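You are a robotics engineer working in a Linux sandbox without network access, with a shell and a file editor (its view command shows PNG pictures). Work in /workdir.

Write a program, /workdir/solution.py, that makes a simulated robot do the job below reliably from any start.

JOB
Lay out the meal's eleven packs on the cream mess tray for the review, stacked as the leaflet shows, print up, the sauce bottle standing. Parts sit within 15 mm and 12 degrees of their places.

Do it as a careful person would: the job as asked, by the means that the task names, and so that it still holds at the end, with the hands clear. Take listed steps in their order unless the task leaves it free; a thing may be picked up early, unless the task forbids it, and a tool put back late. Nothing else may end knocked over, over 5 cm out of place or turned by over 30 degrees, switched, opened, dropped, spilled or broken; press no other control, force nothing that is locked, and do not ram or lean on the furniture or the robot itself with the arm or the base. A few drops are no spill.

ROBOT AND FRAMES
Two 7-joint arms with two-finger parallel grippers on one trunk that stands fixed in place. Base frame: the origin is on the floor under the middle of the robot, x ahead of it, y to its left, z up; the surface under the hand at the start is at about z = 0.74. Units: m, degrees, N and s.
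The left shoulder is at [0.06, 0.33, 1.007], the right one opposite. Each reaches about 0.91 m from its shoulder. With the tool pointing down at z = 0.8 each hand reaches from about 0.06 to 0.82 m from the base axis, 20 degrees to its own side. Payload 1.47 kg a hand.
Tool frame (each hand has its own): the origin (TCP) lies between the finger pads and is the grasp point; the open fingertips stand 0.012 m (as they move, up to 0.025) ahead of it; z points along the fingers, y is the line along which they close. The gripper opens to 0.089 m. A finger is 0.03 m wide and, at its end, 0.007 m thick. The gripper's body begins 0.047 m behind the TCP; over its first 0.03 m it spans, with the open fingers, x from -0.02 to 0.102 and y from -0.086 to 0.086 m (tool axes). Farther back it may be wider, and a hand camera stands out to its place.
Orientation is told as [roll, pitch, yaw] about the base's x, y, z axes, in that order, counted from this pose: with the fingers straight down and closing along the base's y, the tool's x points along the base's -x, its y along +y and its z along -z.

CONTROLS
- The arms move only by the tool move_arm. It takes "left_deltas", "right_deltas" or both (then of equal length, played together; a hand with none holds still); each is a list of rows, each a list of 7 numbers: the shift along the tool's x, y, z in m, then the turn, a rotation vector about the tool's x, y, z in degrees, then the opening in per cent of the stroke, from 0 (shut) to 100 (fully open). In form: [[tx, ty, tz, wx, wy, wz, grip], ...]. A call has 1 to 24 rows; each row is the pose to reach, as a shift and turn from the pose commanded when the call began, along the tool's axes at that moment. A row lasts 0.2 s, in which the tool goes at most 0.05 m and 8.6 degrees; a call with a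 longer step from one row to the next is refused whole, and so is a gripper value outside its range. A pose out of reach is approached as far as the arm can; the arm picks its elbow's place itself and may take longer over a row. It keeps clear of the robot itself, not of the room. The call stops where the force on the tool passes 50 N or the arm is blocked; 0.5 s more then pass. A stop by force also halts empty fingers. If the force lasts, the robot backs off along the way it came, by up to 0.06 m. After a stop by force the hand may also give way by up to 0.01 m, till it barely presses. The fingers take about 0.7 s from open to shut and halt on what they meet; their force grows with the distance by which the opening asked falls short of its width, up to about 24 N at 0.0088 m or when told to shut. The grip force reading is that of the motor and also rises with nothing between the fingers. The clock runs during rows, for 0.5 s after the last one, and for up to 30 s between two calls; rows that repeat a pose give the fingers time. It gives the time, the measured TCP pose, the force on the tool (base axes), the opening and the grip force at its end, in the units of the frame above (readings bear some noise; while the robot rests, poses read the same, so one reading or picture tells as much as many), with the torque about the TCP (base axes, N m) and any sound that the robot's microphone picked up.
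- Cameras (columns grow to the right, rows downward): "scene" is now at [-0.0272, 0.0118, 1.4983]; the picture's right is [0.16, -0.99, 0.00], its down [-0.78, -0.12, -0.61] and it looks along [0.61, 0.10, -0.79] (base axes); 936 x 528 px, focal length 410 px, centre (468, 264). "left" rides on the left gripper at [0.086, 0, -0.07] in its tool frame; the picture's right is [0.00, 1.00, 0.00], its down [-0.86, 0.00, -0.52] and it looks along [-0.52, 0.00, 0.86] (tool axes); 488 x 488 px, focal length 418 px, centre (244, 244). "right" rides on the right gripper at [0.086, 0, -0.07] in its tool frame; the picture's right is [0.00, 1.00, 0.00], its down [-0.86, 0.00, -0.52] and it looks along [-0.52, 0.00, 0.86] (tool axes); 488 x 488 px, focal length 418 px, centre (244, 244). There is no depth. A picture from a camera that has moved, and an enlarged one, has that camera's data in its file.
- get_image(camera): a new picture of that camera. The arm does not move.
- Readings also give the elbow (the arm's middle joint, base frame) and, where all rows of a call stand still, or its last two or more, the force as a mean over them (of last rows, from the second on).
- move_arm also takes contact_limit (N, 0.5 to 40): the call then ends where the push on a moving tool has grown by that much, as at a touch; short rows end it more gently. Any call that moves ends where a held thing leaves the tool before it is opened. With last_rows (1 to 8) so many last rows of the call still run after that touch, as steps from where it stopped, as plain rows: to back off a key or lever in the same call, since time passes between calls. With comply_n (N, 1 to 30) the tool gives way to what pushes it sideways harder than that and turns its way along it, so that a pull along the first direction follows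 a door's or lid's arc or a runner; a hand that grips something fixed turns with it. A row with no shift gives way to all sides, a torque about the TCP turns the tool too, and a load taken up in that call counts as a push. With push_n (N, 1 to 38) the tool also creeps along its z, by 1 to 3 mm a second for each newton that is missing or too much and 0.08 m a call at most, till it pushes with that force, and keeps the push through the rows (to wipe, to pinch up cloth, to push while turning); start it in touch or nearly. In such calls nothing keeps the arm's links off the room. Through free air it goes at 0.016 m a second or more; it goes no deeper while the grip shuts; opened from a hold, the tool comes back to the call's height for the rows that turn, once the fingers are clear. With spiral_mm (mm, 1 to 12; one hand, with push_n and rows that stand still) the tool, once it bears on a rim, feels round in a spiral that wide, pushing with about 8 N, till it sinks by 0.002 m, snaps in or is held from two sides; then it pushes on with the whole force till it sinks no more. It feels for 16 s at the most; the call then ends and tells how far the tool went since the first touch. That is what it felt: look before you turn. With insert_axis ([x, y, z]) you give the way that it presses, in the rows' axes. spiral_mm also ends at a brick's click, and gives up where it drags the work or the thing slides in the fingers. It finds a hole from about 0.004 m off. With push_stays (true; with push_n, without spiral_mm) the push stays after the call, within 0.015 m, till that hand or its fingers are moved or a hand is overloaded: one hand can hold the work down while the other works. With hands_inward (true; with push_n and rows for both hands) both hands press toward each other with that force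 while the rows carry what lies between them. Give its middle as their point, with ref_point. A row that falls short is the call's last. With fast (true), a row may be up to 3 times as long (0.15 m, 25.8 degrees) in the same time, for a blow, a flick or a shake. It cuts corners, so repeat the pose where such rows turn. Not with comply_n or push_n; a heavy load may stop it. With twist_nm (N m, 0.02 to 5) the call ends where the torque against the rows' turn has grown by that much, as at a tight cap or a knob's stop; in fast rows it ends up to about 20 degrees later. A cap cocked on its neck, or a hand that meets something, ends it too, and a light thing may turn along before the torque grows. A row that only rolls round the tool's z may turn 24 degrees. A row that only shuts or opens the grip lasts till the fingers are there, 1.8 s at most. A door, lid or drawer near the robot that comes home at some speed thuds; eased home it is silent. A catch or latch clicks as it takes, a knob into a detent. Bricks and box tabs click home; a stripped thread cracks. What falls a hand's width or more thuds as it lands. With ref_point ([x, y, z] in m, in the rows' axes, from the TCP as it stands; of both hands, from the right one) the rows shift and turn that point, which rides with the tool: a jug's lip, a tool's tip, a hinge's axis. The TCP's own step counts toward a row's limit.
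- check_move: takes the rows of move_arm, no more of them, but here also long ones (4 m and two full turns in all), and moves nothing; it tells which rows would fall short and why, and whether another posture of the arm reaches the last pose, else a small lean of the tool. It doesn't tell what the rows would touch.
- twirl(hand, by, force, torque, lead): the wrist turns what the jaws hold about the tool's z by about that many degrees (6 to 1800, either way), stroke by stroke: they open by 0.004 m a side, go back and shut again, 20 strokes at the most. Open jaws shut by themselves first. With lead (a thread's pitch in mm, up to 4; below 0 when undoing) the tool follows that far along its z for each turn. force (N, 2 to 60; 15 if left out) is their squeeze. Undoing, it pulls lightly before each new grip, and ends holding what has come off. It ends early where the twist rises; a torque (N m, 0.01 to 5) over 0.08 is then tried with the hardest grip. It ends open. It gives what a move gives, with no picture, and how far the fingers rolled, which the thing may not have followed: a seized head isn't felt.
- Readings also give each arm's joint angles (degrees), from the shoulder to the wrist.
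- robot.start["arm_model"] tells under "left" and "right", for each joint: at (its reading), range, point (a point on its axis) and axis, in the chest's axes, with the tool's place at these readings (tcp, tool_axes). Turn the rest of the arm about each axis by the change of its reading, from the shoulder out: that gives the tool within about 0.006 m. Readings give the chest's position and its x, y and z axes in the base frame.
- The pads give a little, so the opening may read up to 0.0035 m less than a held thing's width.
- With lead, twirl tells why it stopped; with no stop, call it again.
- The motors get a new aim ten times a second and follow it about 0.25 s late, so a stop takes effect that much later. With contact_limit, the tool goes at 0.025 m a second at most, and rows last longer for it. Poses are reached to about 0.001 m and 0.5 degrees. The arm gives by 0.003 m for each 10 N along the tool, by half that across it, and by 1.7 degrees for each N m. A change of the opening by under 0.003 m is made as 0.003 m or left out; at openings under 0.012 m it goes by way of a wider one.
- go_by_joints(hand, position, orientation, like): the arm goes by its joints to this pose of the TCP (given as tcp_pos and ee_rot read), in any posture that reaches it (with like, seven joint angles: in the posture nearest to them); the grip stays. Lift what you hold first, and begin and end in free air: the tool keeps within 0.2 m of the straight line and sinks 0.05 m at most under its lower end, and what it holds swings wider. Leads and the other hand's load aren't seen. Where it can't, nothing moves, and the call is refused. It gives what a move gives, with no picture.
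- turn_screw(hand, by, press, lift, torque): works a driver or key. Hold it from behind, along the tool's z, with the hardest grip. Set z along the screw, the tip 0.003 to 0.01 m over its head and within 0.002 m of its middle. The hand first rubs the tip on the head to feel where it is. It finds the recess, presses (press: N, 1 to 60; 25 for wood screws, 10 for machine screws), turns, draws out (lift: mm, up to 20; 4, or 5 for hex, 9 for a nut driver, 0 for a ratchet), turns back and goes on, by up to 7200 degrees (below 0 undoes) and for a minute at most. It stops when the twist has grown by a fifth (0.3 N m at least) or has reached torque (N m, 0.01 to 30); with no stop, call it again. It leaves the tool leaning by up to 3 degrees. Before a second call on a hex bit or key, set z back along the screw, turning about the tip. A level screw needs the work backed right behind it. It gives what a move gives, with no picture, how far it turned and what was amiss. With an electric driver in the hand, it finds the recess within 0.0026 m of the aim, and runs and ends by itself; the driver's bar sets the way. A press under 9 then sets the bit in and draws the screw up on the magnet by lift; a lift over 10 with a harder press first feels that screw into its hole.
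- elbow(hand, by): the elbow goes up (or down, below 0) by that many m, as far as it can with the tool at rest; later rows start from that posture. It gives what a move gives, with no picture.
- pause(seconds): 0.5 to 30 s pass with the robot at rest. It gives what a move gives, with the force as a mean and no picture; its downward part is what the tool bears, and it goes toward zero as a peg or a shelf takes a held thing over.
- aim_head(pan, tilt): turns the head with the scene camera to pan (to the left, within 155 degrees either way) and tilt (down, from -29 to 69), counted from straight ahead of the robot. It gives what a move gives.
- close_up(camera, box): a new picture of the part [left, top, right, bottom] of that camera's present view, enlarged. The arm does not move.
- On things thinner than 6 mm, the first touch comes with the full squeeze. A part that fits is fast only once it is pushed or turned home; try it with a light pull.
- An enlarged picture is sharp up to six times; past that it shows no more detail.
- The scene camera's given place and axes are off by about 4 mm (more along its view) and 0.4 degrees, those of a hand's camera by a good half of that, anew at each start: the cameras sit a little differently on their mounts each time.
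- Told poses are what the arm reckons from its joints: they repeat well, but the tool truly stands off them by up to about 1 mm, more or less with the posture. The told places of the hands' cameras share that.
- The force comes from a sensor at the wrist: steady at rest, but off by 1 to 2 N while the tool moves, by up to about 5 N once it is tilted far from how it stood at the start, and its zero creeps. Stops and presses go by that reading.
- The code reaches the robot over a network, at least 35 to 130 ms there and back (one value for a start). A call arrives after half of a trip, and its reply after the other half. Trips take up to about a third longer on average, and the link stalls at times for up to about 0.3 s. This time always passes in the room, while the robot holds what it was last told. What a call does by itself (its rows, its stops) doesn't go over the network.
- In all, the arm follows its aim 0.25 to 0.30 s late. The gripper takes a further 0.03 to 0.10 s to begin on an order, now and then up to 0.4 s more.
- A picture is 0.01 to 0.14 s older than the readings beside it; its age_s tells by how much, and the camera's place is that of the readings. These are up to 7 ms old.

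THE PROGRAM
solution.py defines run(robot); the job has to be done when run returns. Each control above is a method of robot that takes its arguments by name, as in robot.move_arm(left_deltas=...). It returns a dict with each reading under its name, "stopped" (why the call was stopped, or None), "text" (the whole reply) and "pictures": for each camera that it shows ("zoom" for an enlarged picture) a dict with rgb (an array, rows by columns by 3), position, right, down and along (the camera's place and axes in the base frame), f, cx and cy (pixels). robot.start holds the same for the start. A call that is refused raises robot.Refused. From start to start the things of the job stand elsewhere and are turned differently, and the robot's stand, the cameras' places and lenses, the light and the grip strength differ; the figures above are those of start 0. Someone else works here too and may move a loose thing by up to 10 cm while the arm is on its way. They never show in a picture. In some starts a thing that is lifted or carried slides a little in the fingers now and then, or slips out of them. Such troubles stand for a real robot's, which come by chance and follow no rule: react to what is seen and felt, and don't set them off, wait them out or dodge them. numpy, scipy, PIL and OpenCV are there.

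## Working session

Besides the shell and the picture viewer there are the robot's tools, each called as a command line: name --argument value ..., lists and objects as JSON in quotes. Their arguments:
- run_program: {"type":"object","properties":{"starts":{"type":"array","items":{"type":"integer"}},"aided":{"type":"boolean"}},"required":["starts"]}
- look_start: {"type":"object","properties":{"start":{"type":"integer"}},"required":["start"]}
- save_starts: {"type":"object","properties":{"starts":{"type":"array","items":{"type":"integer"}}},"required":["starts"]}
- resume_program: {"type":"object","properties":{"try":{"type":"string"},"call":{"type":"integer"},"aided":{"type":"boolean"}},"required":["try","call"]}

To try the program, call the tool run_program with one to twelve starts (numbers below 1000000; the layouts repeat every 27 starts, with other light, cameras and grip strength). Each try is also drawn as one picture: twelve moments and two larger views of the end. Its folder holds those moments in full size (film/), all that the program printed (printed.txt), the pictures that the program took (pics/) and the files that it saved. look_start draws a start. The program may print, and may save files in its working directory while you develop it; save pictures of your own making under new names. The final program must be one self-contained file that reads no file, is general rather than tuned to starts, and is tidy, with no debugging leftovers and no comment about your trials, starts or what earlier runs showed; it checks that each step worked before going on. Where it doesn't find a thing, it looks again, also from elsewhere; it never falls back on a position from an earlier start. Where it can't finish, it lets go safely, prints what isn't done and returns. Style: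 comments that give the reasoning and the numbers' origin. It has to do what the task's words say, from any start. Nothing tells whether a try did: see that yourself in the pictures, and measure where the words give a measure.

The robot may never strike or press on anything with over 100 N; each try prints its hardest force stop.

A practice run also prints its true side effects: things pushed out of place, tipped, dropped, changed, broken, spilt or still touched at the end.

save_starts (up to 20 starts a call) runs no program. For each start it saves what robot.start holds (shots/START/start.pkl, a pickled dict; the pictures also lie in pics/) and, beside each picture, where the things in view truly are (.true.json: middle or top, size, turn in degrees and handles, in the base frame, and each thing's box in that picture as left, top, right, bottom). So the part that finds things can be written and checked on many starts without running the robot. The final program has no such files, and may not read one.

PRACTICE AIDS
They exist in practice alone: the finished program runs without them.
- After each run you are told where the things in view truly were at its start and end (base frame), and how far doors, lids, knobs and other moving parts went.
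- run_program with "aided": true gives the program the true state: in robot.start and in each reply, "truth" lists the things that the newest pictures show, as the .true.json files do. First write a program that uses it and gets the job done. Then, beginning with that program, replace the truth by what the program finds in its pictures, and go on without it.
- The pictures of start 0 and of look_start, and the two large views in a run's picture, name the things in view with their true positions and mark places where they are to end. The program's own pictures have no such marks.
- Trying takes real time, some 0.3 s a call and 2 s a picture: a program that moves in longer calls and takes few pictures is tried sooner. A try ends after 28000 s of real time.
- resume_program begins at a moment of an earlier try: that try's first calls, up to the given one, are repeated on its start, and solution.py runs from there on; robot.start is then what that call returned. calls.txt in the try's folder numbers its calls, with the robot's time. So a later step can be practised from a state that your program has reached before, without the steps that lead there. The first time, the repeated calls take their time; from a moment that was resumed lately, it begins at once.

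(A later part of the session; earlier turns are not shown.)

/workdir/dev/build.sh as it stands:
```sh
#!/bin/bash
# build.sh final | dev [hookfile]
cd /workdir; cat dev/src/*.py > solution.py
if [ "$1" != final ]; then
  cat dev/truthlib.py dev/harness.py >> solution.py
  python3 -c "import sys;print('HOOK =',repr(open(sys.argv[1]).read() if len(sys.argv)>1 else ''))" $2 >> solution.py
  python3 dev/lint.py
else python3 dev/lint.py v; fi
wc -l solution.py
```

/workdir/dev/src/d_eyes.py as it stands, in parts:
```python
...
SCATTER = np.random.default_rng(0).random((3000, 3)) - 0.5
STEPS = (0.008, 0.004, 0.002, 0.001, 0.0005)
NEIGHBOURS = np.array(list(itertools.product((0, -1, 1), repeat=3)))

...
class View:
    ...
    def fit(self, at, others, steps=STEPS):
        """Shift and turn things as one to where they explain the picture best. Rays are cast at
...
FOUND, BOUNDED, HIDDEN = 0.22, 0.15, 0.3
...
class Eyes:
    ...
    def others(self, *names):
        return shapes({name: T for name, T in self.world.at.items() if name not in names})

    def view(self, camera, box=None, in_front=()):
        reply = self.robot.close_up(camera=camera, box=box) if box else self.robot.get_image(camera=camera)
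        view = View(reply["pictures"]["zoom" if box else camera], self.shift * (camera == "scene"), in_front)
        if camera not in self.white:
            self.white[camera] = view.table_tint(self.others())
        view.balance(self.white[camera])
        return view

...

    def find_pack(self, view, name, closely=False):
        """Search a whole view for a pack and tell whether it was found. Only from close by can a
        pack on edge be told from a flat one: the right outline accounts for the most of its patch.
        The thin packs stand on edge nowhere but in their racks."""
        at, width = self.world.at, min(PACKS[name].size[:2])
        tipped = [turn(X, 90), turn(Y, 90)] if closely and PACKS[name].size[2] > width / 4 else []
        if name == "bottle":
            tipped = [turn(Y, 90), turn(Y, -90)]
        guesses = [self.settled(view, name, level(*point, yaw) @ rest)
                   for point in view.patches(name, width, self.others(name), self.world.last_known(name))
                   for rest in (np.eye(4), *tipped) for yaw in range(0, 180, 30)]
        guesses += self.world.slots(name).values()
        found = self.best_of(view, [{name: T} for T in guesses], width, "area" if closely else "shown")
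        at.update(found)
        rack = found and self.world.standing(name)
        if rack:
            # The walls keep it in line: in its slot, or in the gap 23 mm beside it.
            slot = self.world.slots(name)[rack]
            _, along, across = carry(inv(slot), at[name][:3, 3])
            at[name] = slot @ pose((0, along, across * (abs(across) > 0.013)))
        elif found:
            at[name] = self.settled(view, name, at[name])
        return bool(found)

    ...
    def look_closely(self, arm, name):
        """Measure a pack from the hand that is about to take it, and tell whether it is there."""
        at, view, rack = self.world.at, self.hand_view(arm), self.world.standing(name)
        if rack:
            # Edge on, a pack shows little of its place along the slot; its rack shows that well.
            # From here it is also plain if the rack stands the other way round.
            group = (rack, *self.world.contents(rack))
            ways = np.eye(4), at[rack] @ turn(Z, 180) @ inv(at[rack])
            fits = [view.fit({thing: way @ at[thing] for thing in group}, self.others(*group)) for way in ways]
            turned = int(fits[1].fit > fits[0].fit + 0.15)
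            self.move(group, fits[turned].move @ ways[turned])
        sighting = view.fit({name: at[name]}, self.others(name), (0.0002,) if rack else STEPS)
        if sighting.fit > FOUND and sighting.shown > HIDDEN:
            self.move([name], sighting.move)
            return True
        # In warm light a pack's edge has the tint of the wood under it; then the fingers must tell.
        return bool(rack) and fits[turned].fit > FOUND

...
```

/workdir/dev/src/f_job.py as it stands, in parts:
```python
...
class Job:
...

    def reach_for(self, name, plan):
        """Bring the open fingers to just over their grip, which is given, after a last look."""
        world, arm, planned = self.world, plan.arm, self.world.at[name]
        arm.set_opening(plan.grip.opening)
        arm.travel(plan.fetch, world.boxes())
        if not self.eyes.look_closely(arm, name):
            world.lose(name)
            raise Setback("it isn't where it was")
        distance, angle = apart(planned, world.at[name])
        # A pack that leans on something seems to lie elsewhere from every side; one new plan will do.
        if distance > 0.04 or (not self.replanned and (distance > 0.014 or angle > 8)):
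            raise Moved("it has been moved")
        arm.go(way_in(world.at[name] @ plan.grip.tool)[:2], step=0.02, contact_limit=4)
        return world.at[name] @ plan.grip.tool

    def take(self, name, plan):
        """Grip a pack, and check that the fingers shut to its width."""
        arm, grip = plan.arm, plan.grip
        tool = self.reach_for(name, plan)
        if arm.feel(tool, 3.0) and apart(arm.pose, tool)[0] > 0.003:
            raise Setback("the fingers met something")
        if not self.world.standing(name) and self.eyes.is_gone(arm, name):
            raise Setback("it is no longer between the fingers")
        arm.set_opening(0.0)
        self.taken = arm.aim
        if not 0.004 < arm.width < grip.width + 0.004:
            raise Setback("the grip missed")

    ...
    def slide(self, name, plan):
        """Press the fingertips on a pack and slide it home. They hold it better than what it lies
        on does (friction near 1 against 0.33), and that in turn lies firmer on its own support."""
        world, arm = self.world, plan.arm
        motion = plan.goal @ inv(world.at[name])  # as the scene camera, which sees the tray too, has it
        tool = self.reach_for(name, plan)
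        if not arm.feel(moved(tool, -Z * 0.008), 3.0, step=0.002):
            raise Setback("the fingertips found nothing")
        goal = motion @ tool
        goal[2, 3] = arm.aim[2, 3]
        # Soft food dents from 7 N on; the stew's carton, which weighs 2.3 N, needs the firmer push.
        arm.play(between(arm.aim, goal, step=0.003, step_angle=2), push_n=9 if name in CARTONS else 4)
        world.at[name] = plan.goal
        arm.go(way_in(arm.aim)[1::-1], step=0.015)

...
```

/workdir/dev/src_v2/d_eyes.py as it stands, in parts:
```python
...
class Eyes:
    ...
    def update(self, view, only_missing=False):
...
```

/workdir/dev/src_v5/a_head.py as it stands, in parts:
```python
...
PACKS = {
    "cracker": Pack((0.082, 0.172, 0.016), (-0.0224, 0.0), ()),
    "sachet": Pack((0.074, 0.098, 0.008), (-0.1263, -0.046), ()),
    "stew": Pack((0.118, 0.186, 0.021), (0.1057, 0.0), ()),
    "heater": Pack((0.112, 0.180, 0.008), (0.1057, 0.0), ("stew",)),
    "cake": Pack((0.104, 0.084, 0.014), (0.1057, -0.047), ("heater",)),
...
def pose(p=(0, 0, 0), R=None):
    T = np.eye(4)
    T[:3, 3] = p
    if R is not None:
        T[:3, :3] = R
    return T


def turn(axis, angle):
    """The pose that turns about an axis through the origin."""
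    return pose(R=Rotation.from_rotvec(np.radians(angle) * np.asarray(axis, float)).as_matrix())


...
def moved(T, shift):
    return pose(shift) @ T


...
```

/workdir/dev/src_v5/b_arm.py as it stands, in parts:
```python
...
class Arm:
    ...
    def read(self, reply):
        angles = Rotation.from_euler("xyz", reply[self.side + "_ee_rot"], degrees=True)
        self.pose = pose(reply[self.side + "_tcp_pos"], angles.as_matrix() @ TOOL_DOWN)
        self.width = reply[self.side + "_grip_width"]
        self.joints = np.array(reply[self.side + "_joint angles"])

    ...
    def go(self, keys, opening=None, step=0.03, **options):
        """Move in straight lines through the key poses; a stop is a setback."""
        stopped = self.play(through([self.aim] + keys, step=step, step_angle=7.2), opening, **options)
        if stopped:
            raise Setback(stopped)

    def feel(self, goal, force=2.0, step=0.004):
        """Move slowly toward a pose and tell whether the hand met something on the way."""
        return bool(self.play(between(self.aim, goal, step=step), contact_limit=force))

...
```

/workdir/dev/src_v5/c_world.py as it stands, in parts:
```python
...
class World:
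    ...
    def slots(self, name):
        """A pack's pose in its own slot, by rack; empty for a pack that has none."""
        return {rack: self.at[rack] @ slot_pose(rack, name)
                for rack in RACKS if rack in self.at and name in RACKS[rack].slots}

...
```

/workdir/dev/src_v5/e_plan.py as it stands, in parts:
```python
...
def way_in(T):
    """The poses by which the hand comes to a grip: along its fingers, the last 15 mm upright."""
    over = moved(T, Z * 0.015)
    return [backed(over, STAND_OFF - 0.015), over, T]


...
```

```bash
cd /workdir/dev; python3 - <<'E'
p='src/d_eyes.py'; s=open(p).read()
old='''    def find_pack(self, view, name, closely=False):
'''
new='''    def find_in_slot(self, view, name):
        """Look for a pack in its slot, into which it drops if it slips early, and tell whether it is
        there. A shift along the slot shows but little, so each 10 mm has to fit better by 0.02."""
        best, most = {}, FOUND
        for slot, along in itertools.product(self.world.slots(name).values(), np.linspace(-0.04, 0.04, 9)):
            guess = {name: slot @ pose(Y * along)}
            sighting = view.fit(guess, self.others(name), IN_PLACE)
            if sighting.shown > HIDDEN and sighting.fit - 2 * abs(along) > most:
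                best, most = guess, sighting.fit - 2 * abs(along)
        self.world.at.update(best)
        return bool(best)

    def find_pack(self, view, name, closely=False):
'''
assert old in s; s=s.replace(old,new)
old='''        at, width = self.world.at, min(PACKS[name].size[:2])
        tipped = [turn(X, 90), turn(Y, 90)] if closely'''
new='''        if self.find_in_slot(view, name):
            return True
        at, width = self.world.at, min(PACKS[name].size[:2])
        tipped = [turn(X, 90), turn(Y, 90)] if closely'''
assert old in s; s=s.replace(old,new)
old='''STEPS = (0.008, 0.004, 0.002, 0.001, 0.0005)
'''
new='''# The steps by which a guess is shifted till it fits; with the last set it is only rated where it is.
STEPS, IN_PLACE = (0.008, 0.004, 0.002, 0.001, 0.0005), (0.0002,)
'''
assert old in s; s=s.replace(old,new)
s=s.replace("(0.0002,) if rack else STEPS","IN_PLACE if rack else STEPS")
open(p,'w').write(s)
p='src/f_job.py'; s=open(p).read()
old=s[s.index("    def reach_for("):s.index("    def take(self")]
new=old.replace('def reach_for(self, name, plan):','def reach_for(self, name, plan, headroom=0.0):').replace(
 "arm.go(way_in(world.at[name] @ plan.grip.tool)[:2], step=0.02, contact_limit=4)\n        return world.at[name] @ plan.grip.tool",
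 "tool = world.at[name] @ plan.grip.tool\n        arm.go(way_in(moved(tool, Z * headroom))[:2], step=0.02, contact_limit=4)\n        return tool")
assert new!=old; s=s.replace(old,new)
old='''        tool = self.reach_for(name, plan)
        if not arm.feel(moved(tool, -Z * 0.008), 3.0, step=0.002):'''
new='''        tool = self.reach_for(name, plan, headroom=0.012)  # a pack that rides on a rib lies higher
        if not arm.feel(moved(tool, -Z * 0.008), 3.0, step=0.002):'''
assert old in s; s=s.replace(old,new)
s=s.replace("push_n=9 if name","push_n=8 if name")
open(p,'w').write(s)
E
export OMP_NUM_THREADS=1; python3 t_along.py '023_start141' '024_*' '025_*' '026_start29' > /tmp/al.txt; python3 - <<'E'
import re,numpy as np
n=0
for l in open('/tmp/al.txt'):
    v=[np.array(list(map(float,x.split()))) for x in re.findall(r'\[(.*?)\]',l)]; n+=1
    if len(v)<2 or np.abs(v[0]-v[1]).max()>7: print(l.strip())
print(n)
E
python3 t_ident.py '022_*' '025_*' '026_*' '023_start141'
```

```text
023_start141 stew true [ -0. -23.  -1.] found [  0. -10.   0.] fit0 0.45 shown 0.76 fit1 0.49 shown 0.75
s/024_start1 heater true [  2.  -1. -12.] NOT FOUND fit0 -0.37 shown 0.74
/024_start28 cracker true [-0.  0.  1.] found [ 0. 10.  0.] fit0 0.37 shown 0.73 fit1 0.44 shown 0.72
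/024_start28 heater true [  1.   1. -10.] found [ 0. -9.  0.] fit0 0.07 shown 0.74 fit1 0.03 shown 0.74
/024_start29 cracker true [-0.  0.  4.] found [-0. 10.  0.] fit0 0.61 shown 0.90 fit1 0.66 shown 0.90
/025_start29 sachet true [-0. -0.  2.] found [-0. 10.  0.] fit0 0.75 shown 0.78 fit1 0.78 shown 0.78
69
022_start29 20 279 cake 180~90/48 1s;
022_start31 14 119 sachet 0~11/53 2s; 133 sachet 90~11/46 1s;
022_start32 15
022_start33 13 233 raisins 90~27/38 0s; 260 raisins 90~26/45 0s;
022_start35 12
23_start141 9
/025_start1 13
25_start141 14
025_start28 11
025_start29 11
/025_start5 6
/025_start8 15
/025_start9 19 325 sundries 0~60/24 1s; 340 sundries 0~60/22 1s; 355 sundries 0~60/24 1s; 370 sundries 0~60/24 1s; 389 sundries 0~60/21 1s; 404 sundries 0~60/25 1s; 420 sundries 0~60/24 1s;
026_start28 4
026_start29 2
/026_start5 3
/026_start8 2
```

```bash
cd /workdir/dev; python3 - <<'E'
import pickle,numpy as np,glob,re
np.set_printoptions(precision=2,suppress=True,linewidth=200)
R=pickle.load(open('/tmp/slot.pkl','rb')); AL=np.arange(-40,41,10)
for r in R:
    if r[2]=='scene' and np.linalg.norm(r[4])<=90 and not (abs(r[4][0])<4 and abs(r[4][2])<5):
        print(r[0],r[1],r[3],r[4].round(0),'best %.2f'%max(np.array(r[5])-0.002*abs(AL)),'bounded %.2f'%r[7][4])
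print('present bounded',np.sort([r[7][4] for r in R if r[2]=='scene' and abs(r[4][0])<4 and abs(r[4][2])<5])[:10])
E
```

```text
/022_start29 127 sachet [ -5.  25. -47.] best -0.12 bounded 0.46
/022_start31 113 sachet [ 38. -20.  50.] best -0.90 bounded 0.91
/022_start31 243 raisins [-38.   0.   3.] best 0.45 bounded -0.12
/022_start32 75 sachet [29. 14. 70.] best -0.58 bounded 0.83
/022_start32 96 sachet [31. 23. 59.] best -0.58 bounded 0.72
/022_start32 113 sachet [43. 37. 39.] best -0.71 bounded 0.79
/022_start33 227 raisins [ 16. -39.  35.] best 0.43 bounded 0.47
/022_start33 282 raisins [  3. -36.  39.] best 0.09 bounded 0.47
/022_start33 306 raisins [  3. -51.  36.] best -0.00 bounded 0.49
/022_start35 90 sachet [39.  7. 66.] best -0.45 bounded 0.57
s/024_start1 189 heater [  2.  -1. -12.] best -0.37 bounded 0.77
s/024_start1 200 heater [  2.  -1. -11.] best -0.36 bounded 0.75
024_start141 332 cake [ -0.  -2. -28.] best -0.43 bounded 0.61
/024_start28 162 heater [  1.   1. -10.] best 0.07 bounded 0.66
s/024_start8 42 cracker [ 43.   0. -70.] best -0.88 bounded 0.88
s/024_start8 252 raisins [ -0.   2. -25.] best -0.31 bounded 0.67
s/024_start8 254 raisins [ -0.   3. -24.] best -0.31 bounded 0.64
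s/024_start9 163 sachet [29.  1. 44.] best -0.81 bounded 0.76
s/024_start9 179 sachet [29.  1. 44.] best -0.82 bounded 0.82
present bounded [0.19 0.24 0.25 0.25 0.28 0.31 0.32 0.36 0.37 0.39]
```

```bash
cd /workdir/dev; sed -i 's/        if self.find_in_slot(view, name):/        if not closely and self.find_in_slot(view, name):/' src/d_eyes.py; ./build.sh final && ./build.sh dev; OMP_NUM_THREADS=1 python3 t_dry.py 0 7 14 21 2>&1 | tail -6
```

```text
long lines []
1541 solution.py
1653 solution.py
All eleven packs are seen in their places.
7 cr:l0.2 sa:l0.1 st:r0.1 he:r0.1 ca:l0.0 ra:r0.2 su:r0.1 ma:l2.4 mi:l1.3 ja:l0.8 bo:l0.4 203 9 9s
All eleven packs are seen in their places.
14 cr:l0.1 sa:l0.1 st:r0.1 he:r0.1 ca:r0.1 ra:r0.9 su:r0.1 ma:l1.5 mi:l0.8 ja:l6.3 ja:r0.8 bo:l2.4 219 8 13s
All eleven packs are seen in their places.
21 cr:l0.0 sa:l0.5 st:r1.0 he:r1.0 ca:r0.3 ra:r0.0 su:r0.0 ma:l2.6 mi:l0.3 ja:r1.1 bo:l0.7 195 14 11s
```

run_program --starts '[147,148,149,150,151,152,153,154,155,156,157,158]' --aided true

```text
start 147: the program ran to its end; ended at 455 s after 254 calls; force stops 0; side effects: none; picture: runs/027_start147/film.png
truly, at the start (base frame, m): mess tray middle [0.604, 0.043, 0.749], turned 4.0 degrees; stew carton middle [0.676, -0.299, 0.809], turned -100.0 degrees; heater sleeve middle [0.684, -0.253, 0.806], turned -100.0 degrees; raisin pouch middle [0.757, -0.17, 0.802], turned -100.0 degrees; cake pouch middle [0.642, -0.151, 0.802], turned -100.0 degrees; sundries pack middle [0.692, -0.207, 0.798], turned -100.0 degrees; cracker pouch middle [0.66, 0.342, 0.791], turned -85.0 degrees; jam pouch middle [0.69, 0.465, 0.748], turned -26.0 degrees; mint roll middle [0.882, 0.44, 0.749], turned -81.0 degrees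; orange drink sachet middle [0.664, 0.296, 0.787], turned -85.0 degrees; match box middle [0.545, 0.219, 0.748], turned 31.0 degrees; mini sauce bottle middle [0.435, 0.302, 0.772], turned 138.0 degrees; pouch rack middle [0.662, 0.319, 0.764], turned -85.0 degrees
truly, at the end (base frame, m): mess tray middle [0.604, 0.043, 0.749], turned 4.0 degrees; stew carton middle [0.707, 0.047, 0.753], turned -176.0 degrees; heater sleeve middle [0.708, 0.048, 0.768], turned -175.0 degrees; raisin pouch middle [0.707, 0.099, 0.779], turned -176.0 degrees; cake pouch middle [0.715, 0.007, 0.779], turned -176.0 degrees; sundries pack middle [0.708, 0.05, 0.792], turned -175.0 degrees; cracker pouch middle [0.58, 0.038, 0.751], turned 5.0 degrees; jam pouch middle [0.58, 0.07, 0.767], turned -176.0 degrees; mint roll middle [0.586, -0.008, 0.768], turned -176.0 degrees; orange drink sachet middle [0.478, -0.016, 0.747], turned 5.0 degrees; match box middle [0.481, -0.013, 0.759], turned 4.0 degrees; mini sauce bottle middle [0.471, 0.096, 0.775], turned 112.0 degrees
All eleven packs are seen in their places.
mis-sma13/0 mis-big14/0 mis-min17/1 mis-jam15/0 cra sac ste hea cak (-13 -2/1) cak:sli rai (-13 -4/1) rai:sli sun (-11 -1/0) sun:sli mat min jam bot

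start 148: the program ran to its end; ended at 474 s after 273 calls; force stops 0; side effects: none; picture: runs/027_start148/film.png
truly, at the start (base frame, m): mess tray middle [0.627, -0.055, 0.749], turned -84.0 degrees; stew carton middle [0.55, -0.45, 0.809], turned -94.0 degrees; heater sleeve middle [0.552, -0.403, 0.806], turned -93.0 degrees; raisin pouch middle [0.615, -0.312, 0.802], turned -94.0 degrees; cake pouch middle [0.499, -0.307, 0.802], turned -94.0 degrees; sundries pack middle [0.555, -0.356, 0.798], turned -94.0 degrees; cracker pouch middle [0.683, 0.258, 0.791], turned -98.0 degrees; jam pouch middle [0.557, 0.369, 0.748], turned 91.0 degrees; mint roll middle [0.372, 0.228, 0.749], turned 174.0 degrees; orange drink sachet middle [0.676, 0.212, 0.787], turned -98.0 degrees; match box middle [0.621, 0.44, 0.748], turned 28.0 degrees; mini sauce bottle middle [0.854, 0.25, 0.772], turned 127.0 degrees; pouch rack middle [0.554, -0.38, 0.764], turned -93.0 degrees; pouch rack middle [0.679, 0.235, 0.764], turned -98.0 degrees
truly, at the end (base frame, m): mess tray middle [0.629, -0.068, 0.749], turned -84.0 degrees; stew carton middle [0.639, -0.169, 0.753], turned 97.0 degrees; heater sleeve middle [0.639, -0.172, 0.768], turned 96.0 degrees; raisin pouch middle [0.685, -0.167, 0.779], turned -84.0 degrees; cake pouch middle [0.594, -0.178, 0.779], turned 95.0 degrees; sundries pack middle [0.638, -0.172, 0.792], turned -85.0 degrees; cracker pouch middle [0.627, -0.05, 0.751], turned -84.0 degrees; jam pouch middle [0.656, -0.041, 0.767], turned 97.0 degrees; mint roll middle [0.58, -0.05, 0.768], turned 96.0 degrees; orange drink sachet middle [0.57, 0.058, 0.747], turned -84.0 degrees; match box middle [0.571, 0.055, 0.759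], turned -84.0 degrees; mini sauce bottle middle [0.679, 0.066, 0.775], turned 103.0 degrees; pouch rack middle [0.554, -0.38, 0.764], turned -93.0 degrees
All eleven packs are seen in their places.
cra sac ste mis-ste13/0 (17 5/0) ste:sli hea (-7 5/1) hea:sli cak (-13 4/1) cak:sli rai (8 1/1) rai:sli sun (10 -3/0) sun:sli mat min jam bot

start 149: the program ran to its end; ended at 494 s after 291 calls; force stops 0; side effects: none; picture: runs/027_start149/film.png
truly, at the start (base frame, m): mess tray middle [0.613, -0.053, 0.749], turned -175.0 degrees; stew carton middle [0.678, -0.401, 0.809], turned -100.0 degrees; heater sleeve middle [0.685, -0.355, 0.806], turned -100.0 degrees; raisin pouch middle [0.757, -0.271, 0.802], turned -100.0 degrees; cake pouch middle [0.643, -0.253, 0.802], turned -100.0 degrees; sundries pack middle [0.693, -0.309, 0.798], turned -100.0 degrees; cracker pouch middle [0.61, 0.22, 0.791], turned -96.0 degrees; jam pouch middle [0.92, 0.332, 0.748], turned 112.0 degrees; mint roll middle [0.794, 0.178, 0.749], turned -10.0 degrees; orange drink sachet middle [0.605, 0.173, 0.787], turned -96.0 degrees; match box middle [0.706, 0.304, 0.748], turned 55.0 degrees; mini sauce bottle middle [0.813, 0.258, 0.772], turned 109.0 degrees; pouch rack middle [0.608, 0.196, 0.764], turned -96.0 degrees; pouch rack middle [0.689, -0.332, 0.764], turned -99.0 degrees
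truly, at the end (base frame, m): mess tray middle [0.613, -0.053, 0.749], turned -175.0 degrees; stew carton middle [0.507, -0.063, 0.753], turned -175.0 degrees; heater sleeve middle [0.506, -0.062, 0.768], turned -175.0 degrees; raisin pouch middle [0.506, -0.111, 0.779], turned -175.0 degrees; cake pouch middle [0.5, -0.017, 0.779], turned -174.0 degrees; sundries pack middle [0.505, -0.064, 0.792], turned -174.0 degrees; cracker pouch middle [0.641, -0.051, 0.751], turned 5.0 degrees; jam pouch middle [0.639, -0.079, 0.767], turned -175.0 degrees; mint roll middle [0.632, -0.002, 0.768], turned 6.0 degrees; orange drink sachet middle [0.736, 0.007, 0.747], turned 4.0 degrees; match box middle [0.735, 0.004, 0.759], turned 5.0 degrees; mini sauce bottle middle [0.747, -0.103, 0.775], turned 85.0 degrees
sachet: stopped (left hand): the held thing left the tool; the commanded pose is now the measured one
All eleven packs are seen in their places.
mis-mat12/1 mis-jam16/0 mis-bot13/0 cra sac ! (-16 -43/14) sac:sli (-6 -7/6) id0~9/6 ste hea cak (-14 -2/0) cak:sli rai sun (-25 -3/0) sun:sli mat min jam (226 -256/39) jam bot

start 150: the program ran to its end; ended at 624 s after 362 calls; force stops 0; side effects: none; picture: runs/027_start150/film.png
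truly, at the start (base frame, m): mess tray middle [0.529, -0.033, 0.749], turned -166.0 degrees; stew carton middle [0.567, -0.414, 0.809], turned -125.0 degrees; heater sleeve middle [0.593, -0.375, 0.806], turned -125.0 degrees; raisin pouch middle [0.694, -0.329, 0.802], turned -125.0 degrees; cake pouch middle [0.598, -0.264, 0.802], turned -125.0 degrees; sundries pack middle [0.62, -0.336, 0.798], turned -125.0 degrees; cracker pouch middle [0.633, 0.24, 0.791], turned -87.0 degrees; jam pouch middle [0.504, 0.407, 0.748], turned -53.0 degrees; mint roll middle [0.683, 0.374, 0.749], turned 46.0 degrees; orange drink sachet middle [0.636, 0.193, 0.787], turned -87.0 degrees; match box middle [0.868, 0.298, 0.748], turned 16.0 degrees; mini sauce bottle middle [0.523, 0.313, 0.772], turned 20.0 degrees; pouch rack middle [0.607, -0.355, 0.764], turned -124.0 degrees
truly, at the end (base frame, m): mess tray middle [0.529, -0.033, 0.749], turned -166.0 degrees; stew carton middle [0.427, -0.056, 0.753], turned -167.0 degrees; heater sleeve middle [0.423, -0.059, 0.768], turned -167.0 degrees; raisin pouch middle [0.438, -0.103, 0.779], turned 13.0 degrees; cake pouch middle [0.415, -0.015, 0.779], turned -166.0 degrees; sundries pack middle [0.421, -0.061, 0.792], turned -167.0 degrees; cracker pouch middle [0.557, -0.029, 0.751], turned 14.0 degrees; jam pouch middle [0.559, -0.052, 0.767], turned 14.0 degrees; mint roll middle [0.542, 0.02, 0.768], turned 13.0 degrees; orange drink sachet middle [0.646, 0.042, 0.747], turned 14.0 degrees; match box middle [0.643, 0.041, 0.759], turned 14.0 degrees; mini sauce bottle middle [0.668, -0.063, 0.775], turned -7.0 degrees
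matches: stopped (left hand): the held thing left the tool; the commanded pose is now the measured one
jam: stopped (left hand): the held thing left the tool; the commanded pose is now the measured one
jam: no free way
All eleven packs are seen in their places.
mis-mat15/2 mis-min16/1 mis-jam13/0 mis-bot13/0 cra sac ste hea cak (-24 2/2) cak:sli rai (-12 -4/1) rai:sli sun mat ! (-252 -184/0) mat min jam ! mis-jam7/180 (-64 -397/77) id180~180/4 jam ! mis-jam7/180 (-64 -395/77) id180~180/4 jam mis-jam38/71 (114 -268/89) jam bot

start 151: the program ran to its end; ended at 428 s after 252 calls; force stops 0; side effects: none; picture: runs/027_start151/film.png
truly, at the start (base frame, m): mess tray middle [0.599, -0.057, 0.749], turned -5.0 degrees; stew carton middle [0.622, -0.401, 0.809], turned -62.0 degrees; heater sleeve middle [0.6, -0.359, 0.806], turned -62.0 degrees; raisin pouch middle [0.606, -0.249, 0.802], turned -62.0 degrees; cake pouch middle [0.504, -0.304, 0.802], turned -62.0 degrees; sundries pack middle [0.577, -0.318, 0.798], turned -62.0 degrees; cracker pouch middle [0.695, 0.274, 0.791], turned -95.0 degrees; jam pouch middle [0.488, 0.377, 0.748], turned -162.0 degrees; mint roll middle [0.765, 0.333, 0.749], turned -177.0 degrees; orange drink sachet middle [0.691, 0.227, 0.787], turned -95.0 degrees; match box middle [0.548, 0.135, 0.748], turned 26.0 degrees; mini sauce bottle middle [0.692, 0.115, 0.772], turned -6.0 degrees; pouch rack middle [0.588, -0.339, 0.764], turned -61.0 degrees
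truly, at the end (base frame, m): mess tray middle [0.599, -0.057, 0.749], turned -5.0 degrees; stew carton middle [0.702, -0.066, 0.753], turned 175.0 degrees; heater sleeve middle [0.699, -0.067, 0.768], turned 175.0 degrees; raisin pouch middle [0.707, -0.019, 0.779], turned 175.0 degrees; cake pouch middle [0.701, -0.113, 0.779], turned 175.0 degrees; sundries pack middle [0.703, -0.065, 0.792], turned 175.0 degrees; cracker pouch middle [0.58, -0.056, 0.751], turned -6.0 degrees; jam pouch middle [0.58, -0.027, 0.767], turned 175.0 degrees; mint roll middle [0.574, -0.104, 0.768], turned 175.0 degrees; orange drink sachet middle [0.468, -0.091, 0.747], turned -6.0 degrees; match box middle [0.47, -0.092, 0.759], turned -5.0 degrees; mini sauce bottle middle [0.479, 0.016, 0.775], turned -11.0 degrees; pouch rack middle [0.588, -0.339, 0.764], turned -61.0 degrees
All eleven packs are seen in their places.
cra sac ste hea cak rai (10 -4/0) rai:sli sun (14 -4/0) sun:sli mat min jam bot

start 152: the program ran to its end; ended at 524 s after 299 calls; force stops 0; side effects: none; picture: runs/027_start152/film.png
truly, at the start (base frame, m): mess tray middle [0.658, -0.029, 0.749], turned -76.0 degrees; stew carton middle [0.683, -0.428, 0.809], turned -89.0 degrees; heater sleeve middle [0.682, -0.381, 0.806], turned -89.0 degrees; raisin pouch middle [0.738, -0.286, 0.802], turned -89.0 degrees; cake pouch middle [0.622, -0.289, 0.802], turned -89.0 degrees; sundries pack middle [0.681, -0.334, 0.798], turned -89.0 degrees; cracker pouch middle [0.659, 0.285, 0.791], turned -86.0 degrees; jam pouch middle [0.471, 0.252, 0.748], turned -155.0 degrees; mint roll middle [0.84, 0.272, 0.749], turned 77.0 degrees; orange drink sachet middle [0.662,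 0.238, 0.787], turned -86.0 degrees; match box middle [0.644, 0.431, 0.748], turned -59.0 degrees; mini sauce bottle middle [0.91, 0.301, 0.772], turned -73.0 degrees; pouch rack middle [0.66, 0.261, 0.764], turned -86.0 degrees
truly, at the end (base frame, m): mess tray middle [0.655, -0.021, 0.749], turned -76.0 degrees; stew carton middle [0.681, -0.122, 0.753], turned -76.0 degrees; heater sleeve middle [0.677, -0.117, 0.768], turned -75.0 degrees; raisin pouch middle [0.72, -0.109, 0.779], turned -76.0 degrees; cake pouch middle [0.632, -0.132, 0.779], turned 103.0 degrees; sundries pack middle [0.679, -0.12, 0.792], turned -76.0 degrees; cracker pouch middle [0.648, 0.0, 0.751], turned -76.0 degrees; jam pouch middle [0.678, 0.009, 0.767], turned -76.0 degrees; mint roll middle [0.603, -0.01, 0.768], turned 103.0 degrees; orange drink sachet middle [0.579, 0.09, 0.747], turned -76.0 degrees; match box middle [0.581, 0.09, 0.759], turned -76.0 degrees; mini sauce bottle middle [0.685, 0.117, 0.775], turned -93.0 degrees
stew: stopped in row 5 (right hand): the held thing left the tool; the commanded pose is now the measured one
jam: it is no longer between the fingers
All eleven packs are seen in their places.
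mis-big16/0 mis-min14/0 mis-bot16/0 cra (9 4/0) cra:sli sac ste ! (297 -65/90) ste (-8 7/1) ste:sli (4 7/0) hea cak (25 4/2) cak:sli rai (13 5/1) rai:sli sun mat min jam gone ! (-231 -205/73) jam bot

start 153: the program ran to its end; ended at 448 s after 264 calls; force stops 0; side effects: none; picture: runs/027_start153/film.png
truly, at the start (base frame, m): mess tray middle [0.61, -0.059, 0.749], turned 22.0 degrees; stew carton middle [0.613, -0.464, 0.809], turned -75.0 degrees; heater sleeve middle [0.6, -0.419, 0.806], turned -75.0 degrees; raisin pouch middle [0.63, -0.313, 0.802], turned -75.0 degrees; cake pouch middle [0.519, -0.344, 0.802], turned -75.0 degrees; sundries pack middle [0.587, -0.374, 0.798], turned -75.0 degrees; cracker pouch middle [0.733, 0.211, 0.791], turned -85.0 degrees; jam pouch middle [0.632, 0.302, 0.748], turned -114.0 degrees; mint roll middle [0.721, 0.348, 0.749], turned 67.0 degrees; orange drink sachet middle [0.738, 0.165, 0.787], turned -85.0 degrees; match box middle [0.844, 0.339, 0.748], turned -58.0 degrees; mini sauce bottle middle [0.529, 0.405, 0.772], turned 149.0 degrees; pouch rack middle [0.594, -0.396, 0.764], turned -74.0 degrees
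truly, at the end (base frame, m): mess tray middle [0.61, -0.059, 0.749], turned 22.0 degrees; stew carton middle [0.706, -0.021, 0.753], turned -158.0 degrees; heater sleeve middle [0.704, -0.023, 0.768], turned -158.0 degrees; raisin pouch middle [0.691, 0.023, 0.779], turned -158.0 degrees; cake pouch middle [0.726, -0.061, 0.779], turned -158.0 degrees; sundries pack middle [0.707, -0.02, 0.792], turned -159.0 degrees; cracker pouch middle [0.585, -0.064, 0.751], turned 21.0 degrees; jam pouch middle [0.579, -0.045, 0.767], turned -158.0 degrees; mint roll middle [0.609, -0.112, 0.768], turned 22.0 degrees; orange drink sachet middle [0.505, -0.152, 0.747], turned 22.0 degrees; match box middle [0.51, -0.152, 0.759], turned -159.0 degrees; mini sauce bottle middle [0.47, -0.051, 0.775], turned 112.0 degrees; pouch rack middle [0.594, -0.396, 0.764], turned -74.0 degrees
All eleven packs are seen in their places.
mis-sma16/0 mis-tra14/0 mis-mat19/2 mis-min18/1 mis-jam17/1 mis-bot17/0 cra sac ste hea cak (-10 -1/0) cak:sli rai (-7 -3/0) rai:sli sun (-10 -2/0) sun:sli mat min jam bot

start 154: the program ran to its end; ended at 479 s after 276 calls; force stops 0; side effects: none; picture: runs/027_start154/film.png
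truly, at the start (base frame, m): mess tray middle [0.61, -0.139, 0.749], turned -177.0 degrees; stew carton middle [0.678, -0.443, 0.809], turned -90.0 degrees; heater sleeve middle [0.678, -0.396, 0.806], turned -90.0 degrees; raisin pouch middle [0.735, -0.302, 0.802], turned -90.0 degrees; cake pouch middle [0.619, -0.303, 0.802], turned -90.0 degrees; sundries pack middle [0.678, -0.349, 0.798], turned -90.0 degrees; cracker pouch middle [0.742, 0.274, 0.791], turned -91.0 degrees; jam pouch middle [0.576, 0.294, 0.748], turned 84.0 degrees; mint roll middle [0.513, 0.039, 0.749], turned 157.0 degrees; orange drink sachet middle [0.741, 0.227, 0.787], turned -91.0 degrees; match box middle [0.896, 0.339, 0.748], turned -156.0 degrees; mini sauce bottle middle [0.728, 0.055, 0.772], turned 146.0 degrees; pouch rack middle [0.742, 0.251, 0.764], turned -91.0 degrees
truly, at the end (base frame, m): mess tray middle [0.61, -0.139, 0.749], turned -177.0 degrees; stew carton middle [0.499, -0.147, 0.753], turned -178.0 degrees; heater sleeve middle [0.504, -0.143, 0.768], turned -178.0 degrees; raisin pouch middle [0.506, -0.191, 0.779], turned -179.0 degrees; cake pouch middle [0.496, -0.098, 0.779], turned -177.0 degrees; sundries pack middle [0.502, -0.143, 0.792], turned -177.0 degrees; cracker pouch middle [0.629, -0.134, 0.751], turned 2.0 degrees; jam pouch middle [0.631, -0.166, 0.767], turned 3.0 degrees; mint roll middle [0.631, -0.089, 0.768], turned -177.0 degrees; orange drink sachet middle [0.73, -0.087, 0.747], turned 2.0 degrees; match box middle [0.73, -0.087, 0.759], turned -177.0 degrees; mini sauce bottle middle [0.738, -0.195, 0.775], turned 119.0 degrees
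jam: it is no longer between the fingers
All eleven packs are seen in their places.
cra sac ste hea (2 7/1) hea:sli cak rai (10 3/0) rai:sli sun (12 1/0) sun:sli mat min jam gone ! (86 -410/73) jam bot

start 155: the program ran to its end; ended at 420 s after 247 calls; force stops 0; side effects: none; picture: runs/027_start155/film.png
truly, at the start (base frame, m): mess tray middle [0.513, -0.056, 0.749], turned -12.0 degrees; stew carton middle [0.698, -0.419, 0.809], turned -90.0 degrees; heater sleeve middle [0.698, -0.372, 0.806], turned -90.0 degrees; raisin pouch middle [0.755, -0.277, 0.802], turned -90.0 degrees; cake pouch middle [0.639, -0.278, 0.802], turned -90.0 degrees; sundries pack middle [0.697, -0.325, 0.798], turned -90.0 degrees; cracker pouch middle [0.507, 0.259, 0.791], turned -127.0 degrees; jam pouch middle [0.531, 0.411, 0.748], turned 6.0 degrees; mint roll middle [0.683, 0.128, 0.749], turned -177.0 degrees; orange drink sachet middle [0.479, 0.222, 0.787], turned -127.0 degrees; match box middle [0.722, 0.475, 0.748], turned 96.0 degrees; mini sauce bottle middle [0.867, 0.249, 0.772], turned -112.0 degrees; pouch rack middle [0.493, 0.24, 0.764], turned -127.0 degrees
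truly, at the end (base frame, m): mess tray middle [0.513, -0.056, 0.749], turned -12.0 degrees; stew carton middle [0.615, -0.074, 0.753], turned 168.0 degrees; heater sleeve middle [0.612, -0.074, 0.768], turned 168.0 degrees; raisin pouch middle [0.623, -0.031, 0.779], turned 167.0 degrees; cake pouch middle [0.601, -0.119, 0.779], turned 168.0 degrees; sundries pack middle [0.612, -0.074, 0.792], turned 169.0 degrees; cracker pouch middle [0.496, -0.054, 0.751], turned -11.0 degrees; jam pouch middle [0.498, -0.026, 0.767], turned 169.0 degrees; mint roll middle [0.481, -0.101, 0.768], turned 169.0 degrees; orange drink sachet middle [0.376, -0.078, 0.747], turned -12.0 degrees; match box middle [0.381, -0.078, 0.759], turned -12.0 degrees; mini sauce bottle middle [0.402, 0.028, 0.775], turned -153.0 degrees
All eleven packs are seen in their places.
cra sac ste hea cak rai (-8 -6/1) rai:sli sun mat min jam bot

start 156: the program ran to its end; ended at 415 s after 243 calls; force stops 0; side effects: none; picture: runs/027_start156/film.png
truly, at the start (base frame, m): mess tray middle [0.623, -0.048, 0.749], turned -86.0 degrees; stew carton middle [0.548, -0.465, 0.809], turned -105.0 degrees; heater sleeve middle [0.559, -0.419, 0.806], turned -105.0 degrees; raisin pouch middle [0.639, -0.342, 0.802], turned -105.0 degrees; cake pouch middle [0.527, -0.314, 0.802], turned -105.0 degrees; sundries pack middle [0.571, -0.373, 0.798], turned -105.0 degrees; cracker pouch middle [0.635, 0.256, 0.791], turned -97.0 degrees; jam pouch middle [0.403, 0.271, 0.748], turned 139.0 degrees; mint roll middle [0.525, 0.44, 0.749], turned 152.0 degrees; orange drink sachet middle [0.629, 0.209, 0.787], turned -97.0 degrees; match box middle [0.814, 0.311,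 0.748], turned 162.0 degrees; mini sauce bottle middle [0.787, 0.25, 0.772], turned -71.0 degrees; pouch rack middle [0.565, -0.396, 0.764], turned -104.0 degrees
truly, at the end (base frame, m): mess tray middle [0.623, -0.048, 0.749], turned -86.0 degrees; stew carton middle [0.627, -0.15, 0.753], turned -86.0 degrees; heater sleeve middle [0.626, -0.148, 0.768], turned -86.0 degrees; raisin pouch middle [0.675, -0.151, 0.779], turned -87.0 degrees; cake pouch middle [0.581, -0.158, 0.779], turned 94.0 degrees; sundries pack middle [0.627, -0.151, 0.792], turned -86.0 degrees; cracker pouch middle [0.626, -0.028, 0.751], turned -86.0 degrees; jam pouch middle [0.649, -0.022, 0.767], turned 94.0 degrees; mint roll middle [0.575, -0.025, 0.768], turned 94.0 degrees; orange drink sachet middle [0.57, 0.073, 0.747], turned -86.0 degrees; match box middle [0.571, 0.08, 0.759], turned 94.0 degrees; mini sauce bottle middle [0.677, 0.086, 0.775], turned -97.0 degrees; pouch rack middle [0.565, -0.396, 0.764], turned -104.0 degrees
matches: it is no longer between the fingers
All eleven packs are seen in their places.
cra sac ste hea cak (10 7/0) cak:sli rai sun mat gone ! (-195 312/68) mat min jam bot

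start 157: the program ran to its end; ended at 430 s after 253 calls; force stops 0; side effects: none; picture: runs/027_start157/film.png
truly, at the start (base frame, m): mess tray middle [0.548, 0.124, 0.749], turned -6.0 degrees; stew carton middle [0.533, -0.248, 0.809], turned -108.0 degrees; heater sleeve middle [0.547, -0.203, 0.806], turned -108.0 degrees; raisin pouch middle [0.631, -0.13, 0.802], turned -108.0 degrees; cake pouch middle [0.52, -0.096, 0.802], turned -108.0 degrees; sundries pack middle [0.561, -0.158, 0.798], turned -108.0 degrees; cracker pouch middle [0.592, 0.354, 0.791], turned -89.0 degrees; jam pouch middle [0.534, 0.463, 0.748], turned 67.0 degrees; mint roll middle [0.565, 0.604, 0.749], turned 91.0 degrees; orange drink sachet middle [0.592, 0.307, 0.787], turned -89.0 degrees; match box middle [0.661, 0.461, 0.748], turned -151.0 degrees; mini sauce bottle middle [0.728, 0.296, 0.772], turned 173.0 degrees; pouch rack middle [0.592, 0.33, 0.764], turned -89.0 degrees; pouch rack middle [0.554, -0.18, 0.764], turned -107.0 degrees
truly, at the end (base frame, m): mess tray middle [0.548, 0.124, 0.749], turned -6.0 degrees; stew carton middle [0.654, 0.114, 0.753], turned 174.0 degrees; heater sleeve middle [0.651, 0.111, 0.768], turned 174.0 degrees; raisin pouch middle [0.654, 0.16, 0.779], turned 175.0 degrees; cake pouch middle [0.651, 0.071, 0.779], turned 174.0 degrees; sundries pack middle [0.651, 0.112, 0.792], turned 174.0 degrees; cracker pouch middle [0.526, 0.124, 0.751], turned -6.0 degrees; jam pouch middle [0.532, 0.156, 0.767], turned -6.0 degrees; mint roll middle [0.524, 0.077, 0.768], turned -6.0 degrees; orange drink sachet middle [0.419, 0.096, 0.747], turned 173.0 degrees; match box middle [0.418, 0.092, 0.759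], turned 174.0 degrees; mini sauce bottle middle [0.429, 0.199, 0.775], turned -161.0 degrees
All eleven packs are seen in their places.
cra (7 -4/0) cra:sli sac ste hea cak rai sun (19 0/0) sun:sli mat min jam bot

start 158: the program ran to its end; ended at 354 s after 223 calls; force stops 0; side effects: none; picture: runs/027_start158/film.png
truly, at the start (base frame, m): mess tray middle [0.619, 0.102, 0.749], turned 95.0 degrees; stew carton middle [0.613, -0.332, 0.809], turned -109.0 degrees; heater sleeve middle [0.628, -0.287, 0.806], turned -109.0 degrees; raisin pouch middle [0.713, -0.216, 0.802], turned -109.0 degrees; cake pouch middle [0.603, -0.18, 0.802], turned -109.0 degrees; sundries pack middle [0.643, -0.243, 0.798], turned -109.0 degrees; cracker pouch middle [0.636, 0.434, 0.791], turned -107.0 degrees; jam pouch middle [0.819, 0.554, 0.748], turned -75.0 degrees; mint roll middle [0.371, 0.286, 0.749], turned -139.0 degrees; orange drink sachet middle [0.622, 0.389, 0.787], turned -107.0 degrees; match box middle [0.506, 0.599, 0.748], turned 90.0 degrees; mini sauce bottle middle [0.781, 0.379, 0.772], turned -84.0 degrees; pouch rack middle [0.636, -0.265, 0.764], turned -108.0 degrees; pouch rack middle [0.629, 0.412, 0.764], turned -107.0 degrees; layout leaflet middle [0.884, 0.097, 0.873], turned -90.0 degrees
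truly, at the end (base frame, m): mess tray middle [0.619, 0.102, 0.749], turned 95.0 degrees; stew carton middle [0.608, 0.209, 0.753], turned -86.0 degrees; heater sleeve middle [0.609, 0.205, 0.768], turned -85.0 degrees; raisin pouch middle [0.562, 0.205, 0.779], turned -85.0 degrees; cake pouch middle [0.655, 0.209, 0.779], turned -86.0 degrees; sundries pack middle [0.61, 0.206, 0.792], turned -85.0 degrees; cracker pouch middle [0.62, 0.08, 0.751], turned -85.0 degrees; jam pouch middle [0.593, 0.08, 0.767], turned -85.0 degrees; mint roll middle [0.668, 0.081, 0.768], turned 95.0 degrees; orange drink sachet middle [0.673, -0.023, 0.747], turned -86.0 degrees; match box middle [0.673, -0.02, 0.759], turned -86.0 degrees; mini sauce bottle middle [0.566, -0.027, 0.775], turned -109.0 degrees; pouch rack middle [0.629, 0.412, 0.764], turned -107.0 degrees
All eleven packs are seen in their places.
mis-big23/0 mis-tra14/1 cra sac ste hea cak rai sun mat min jam bot
```

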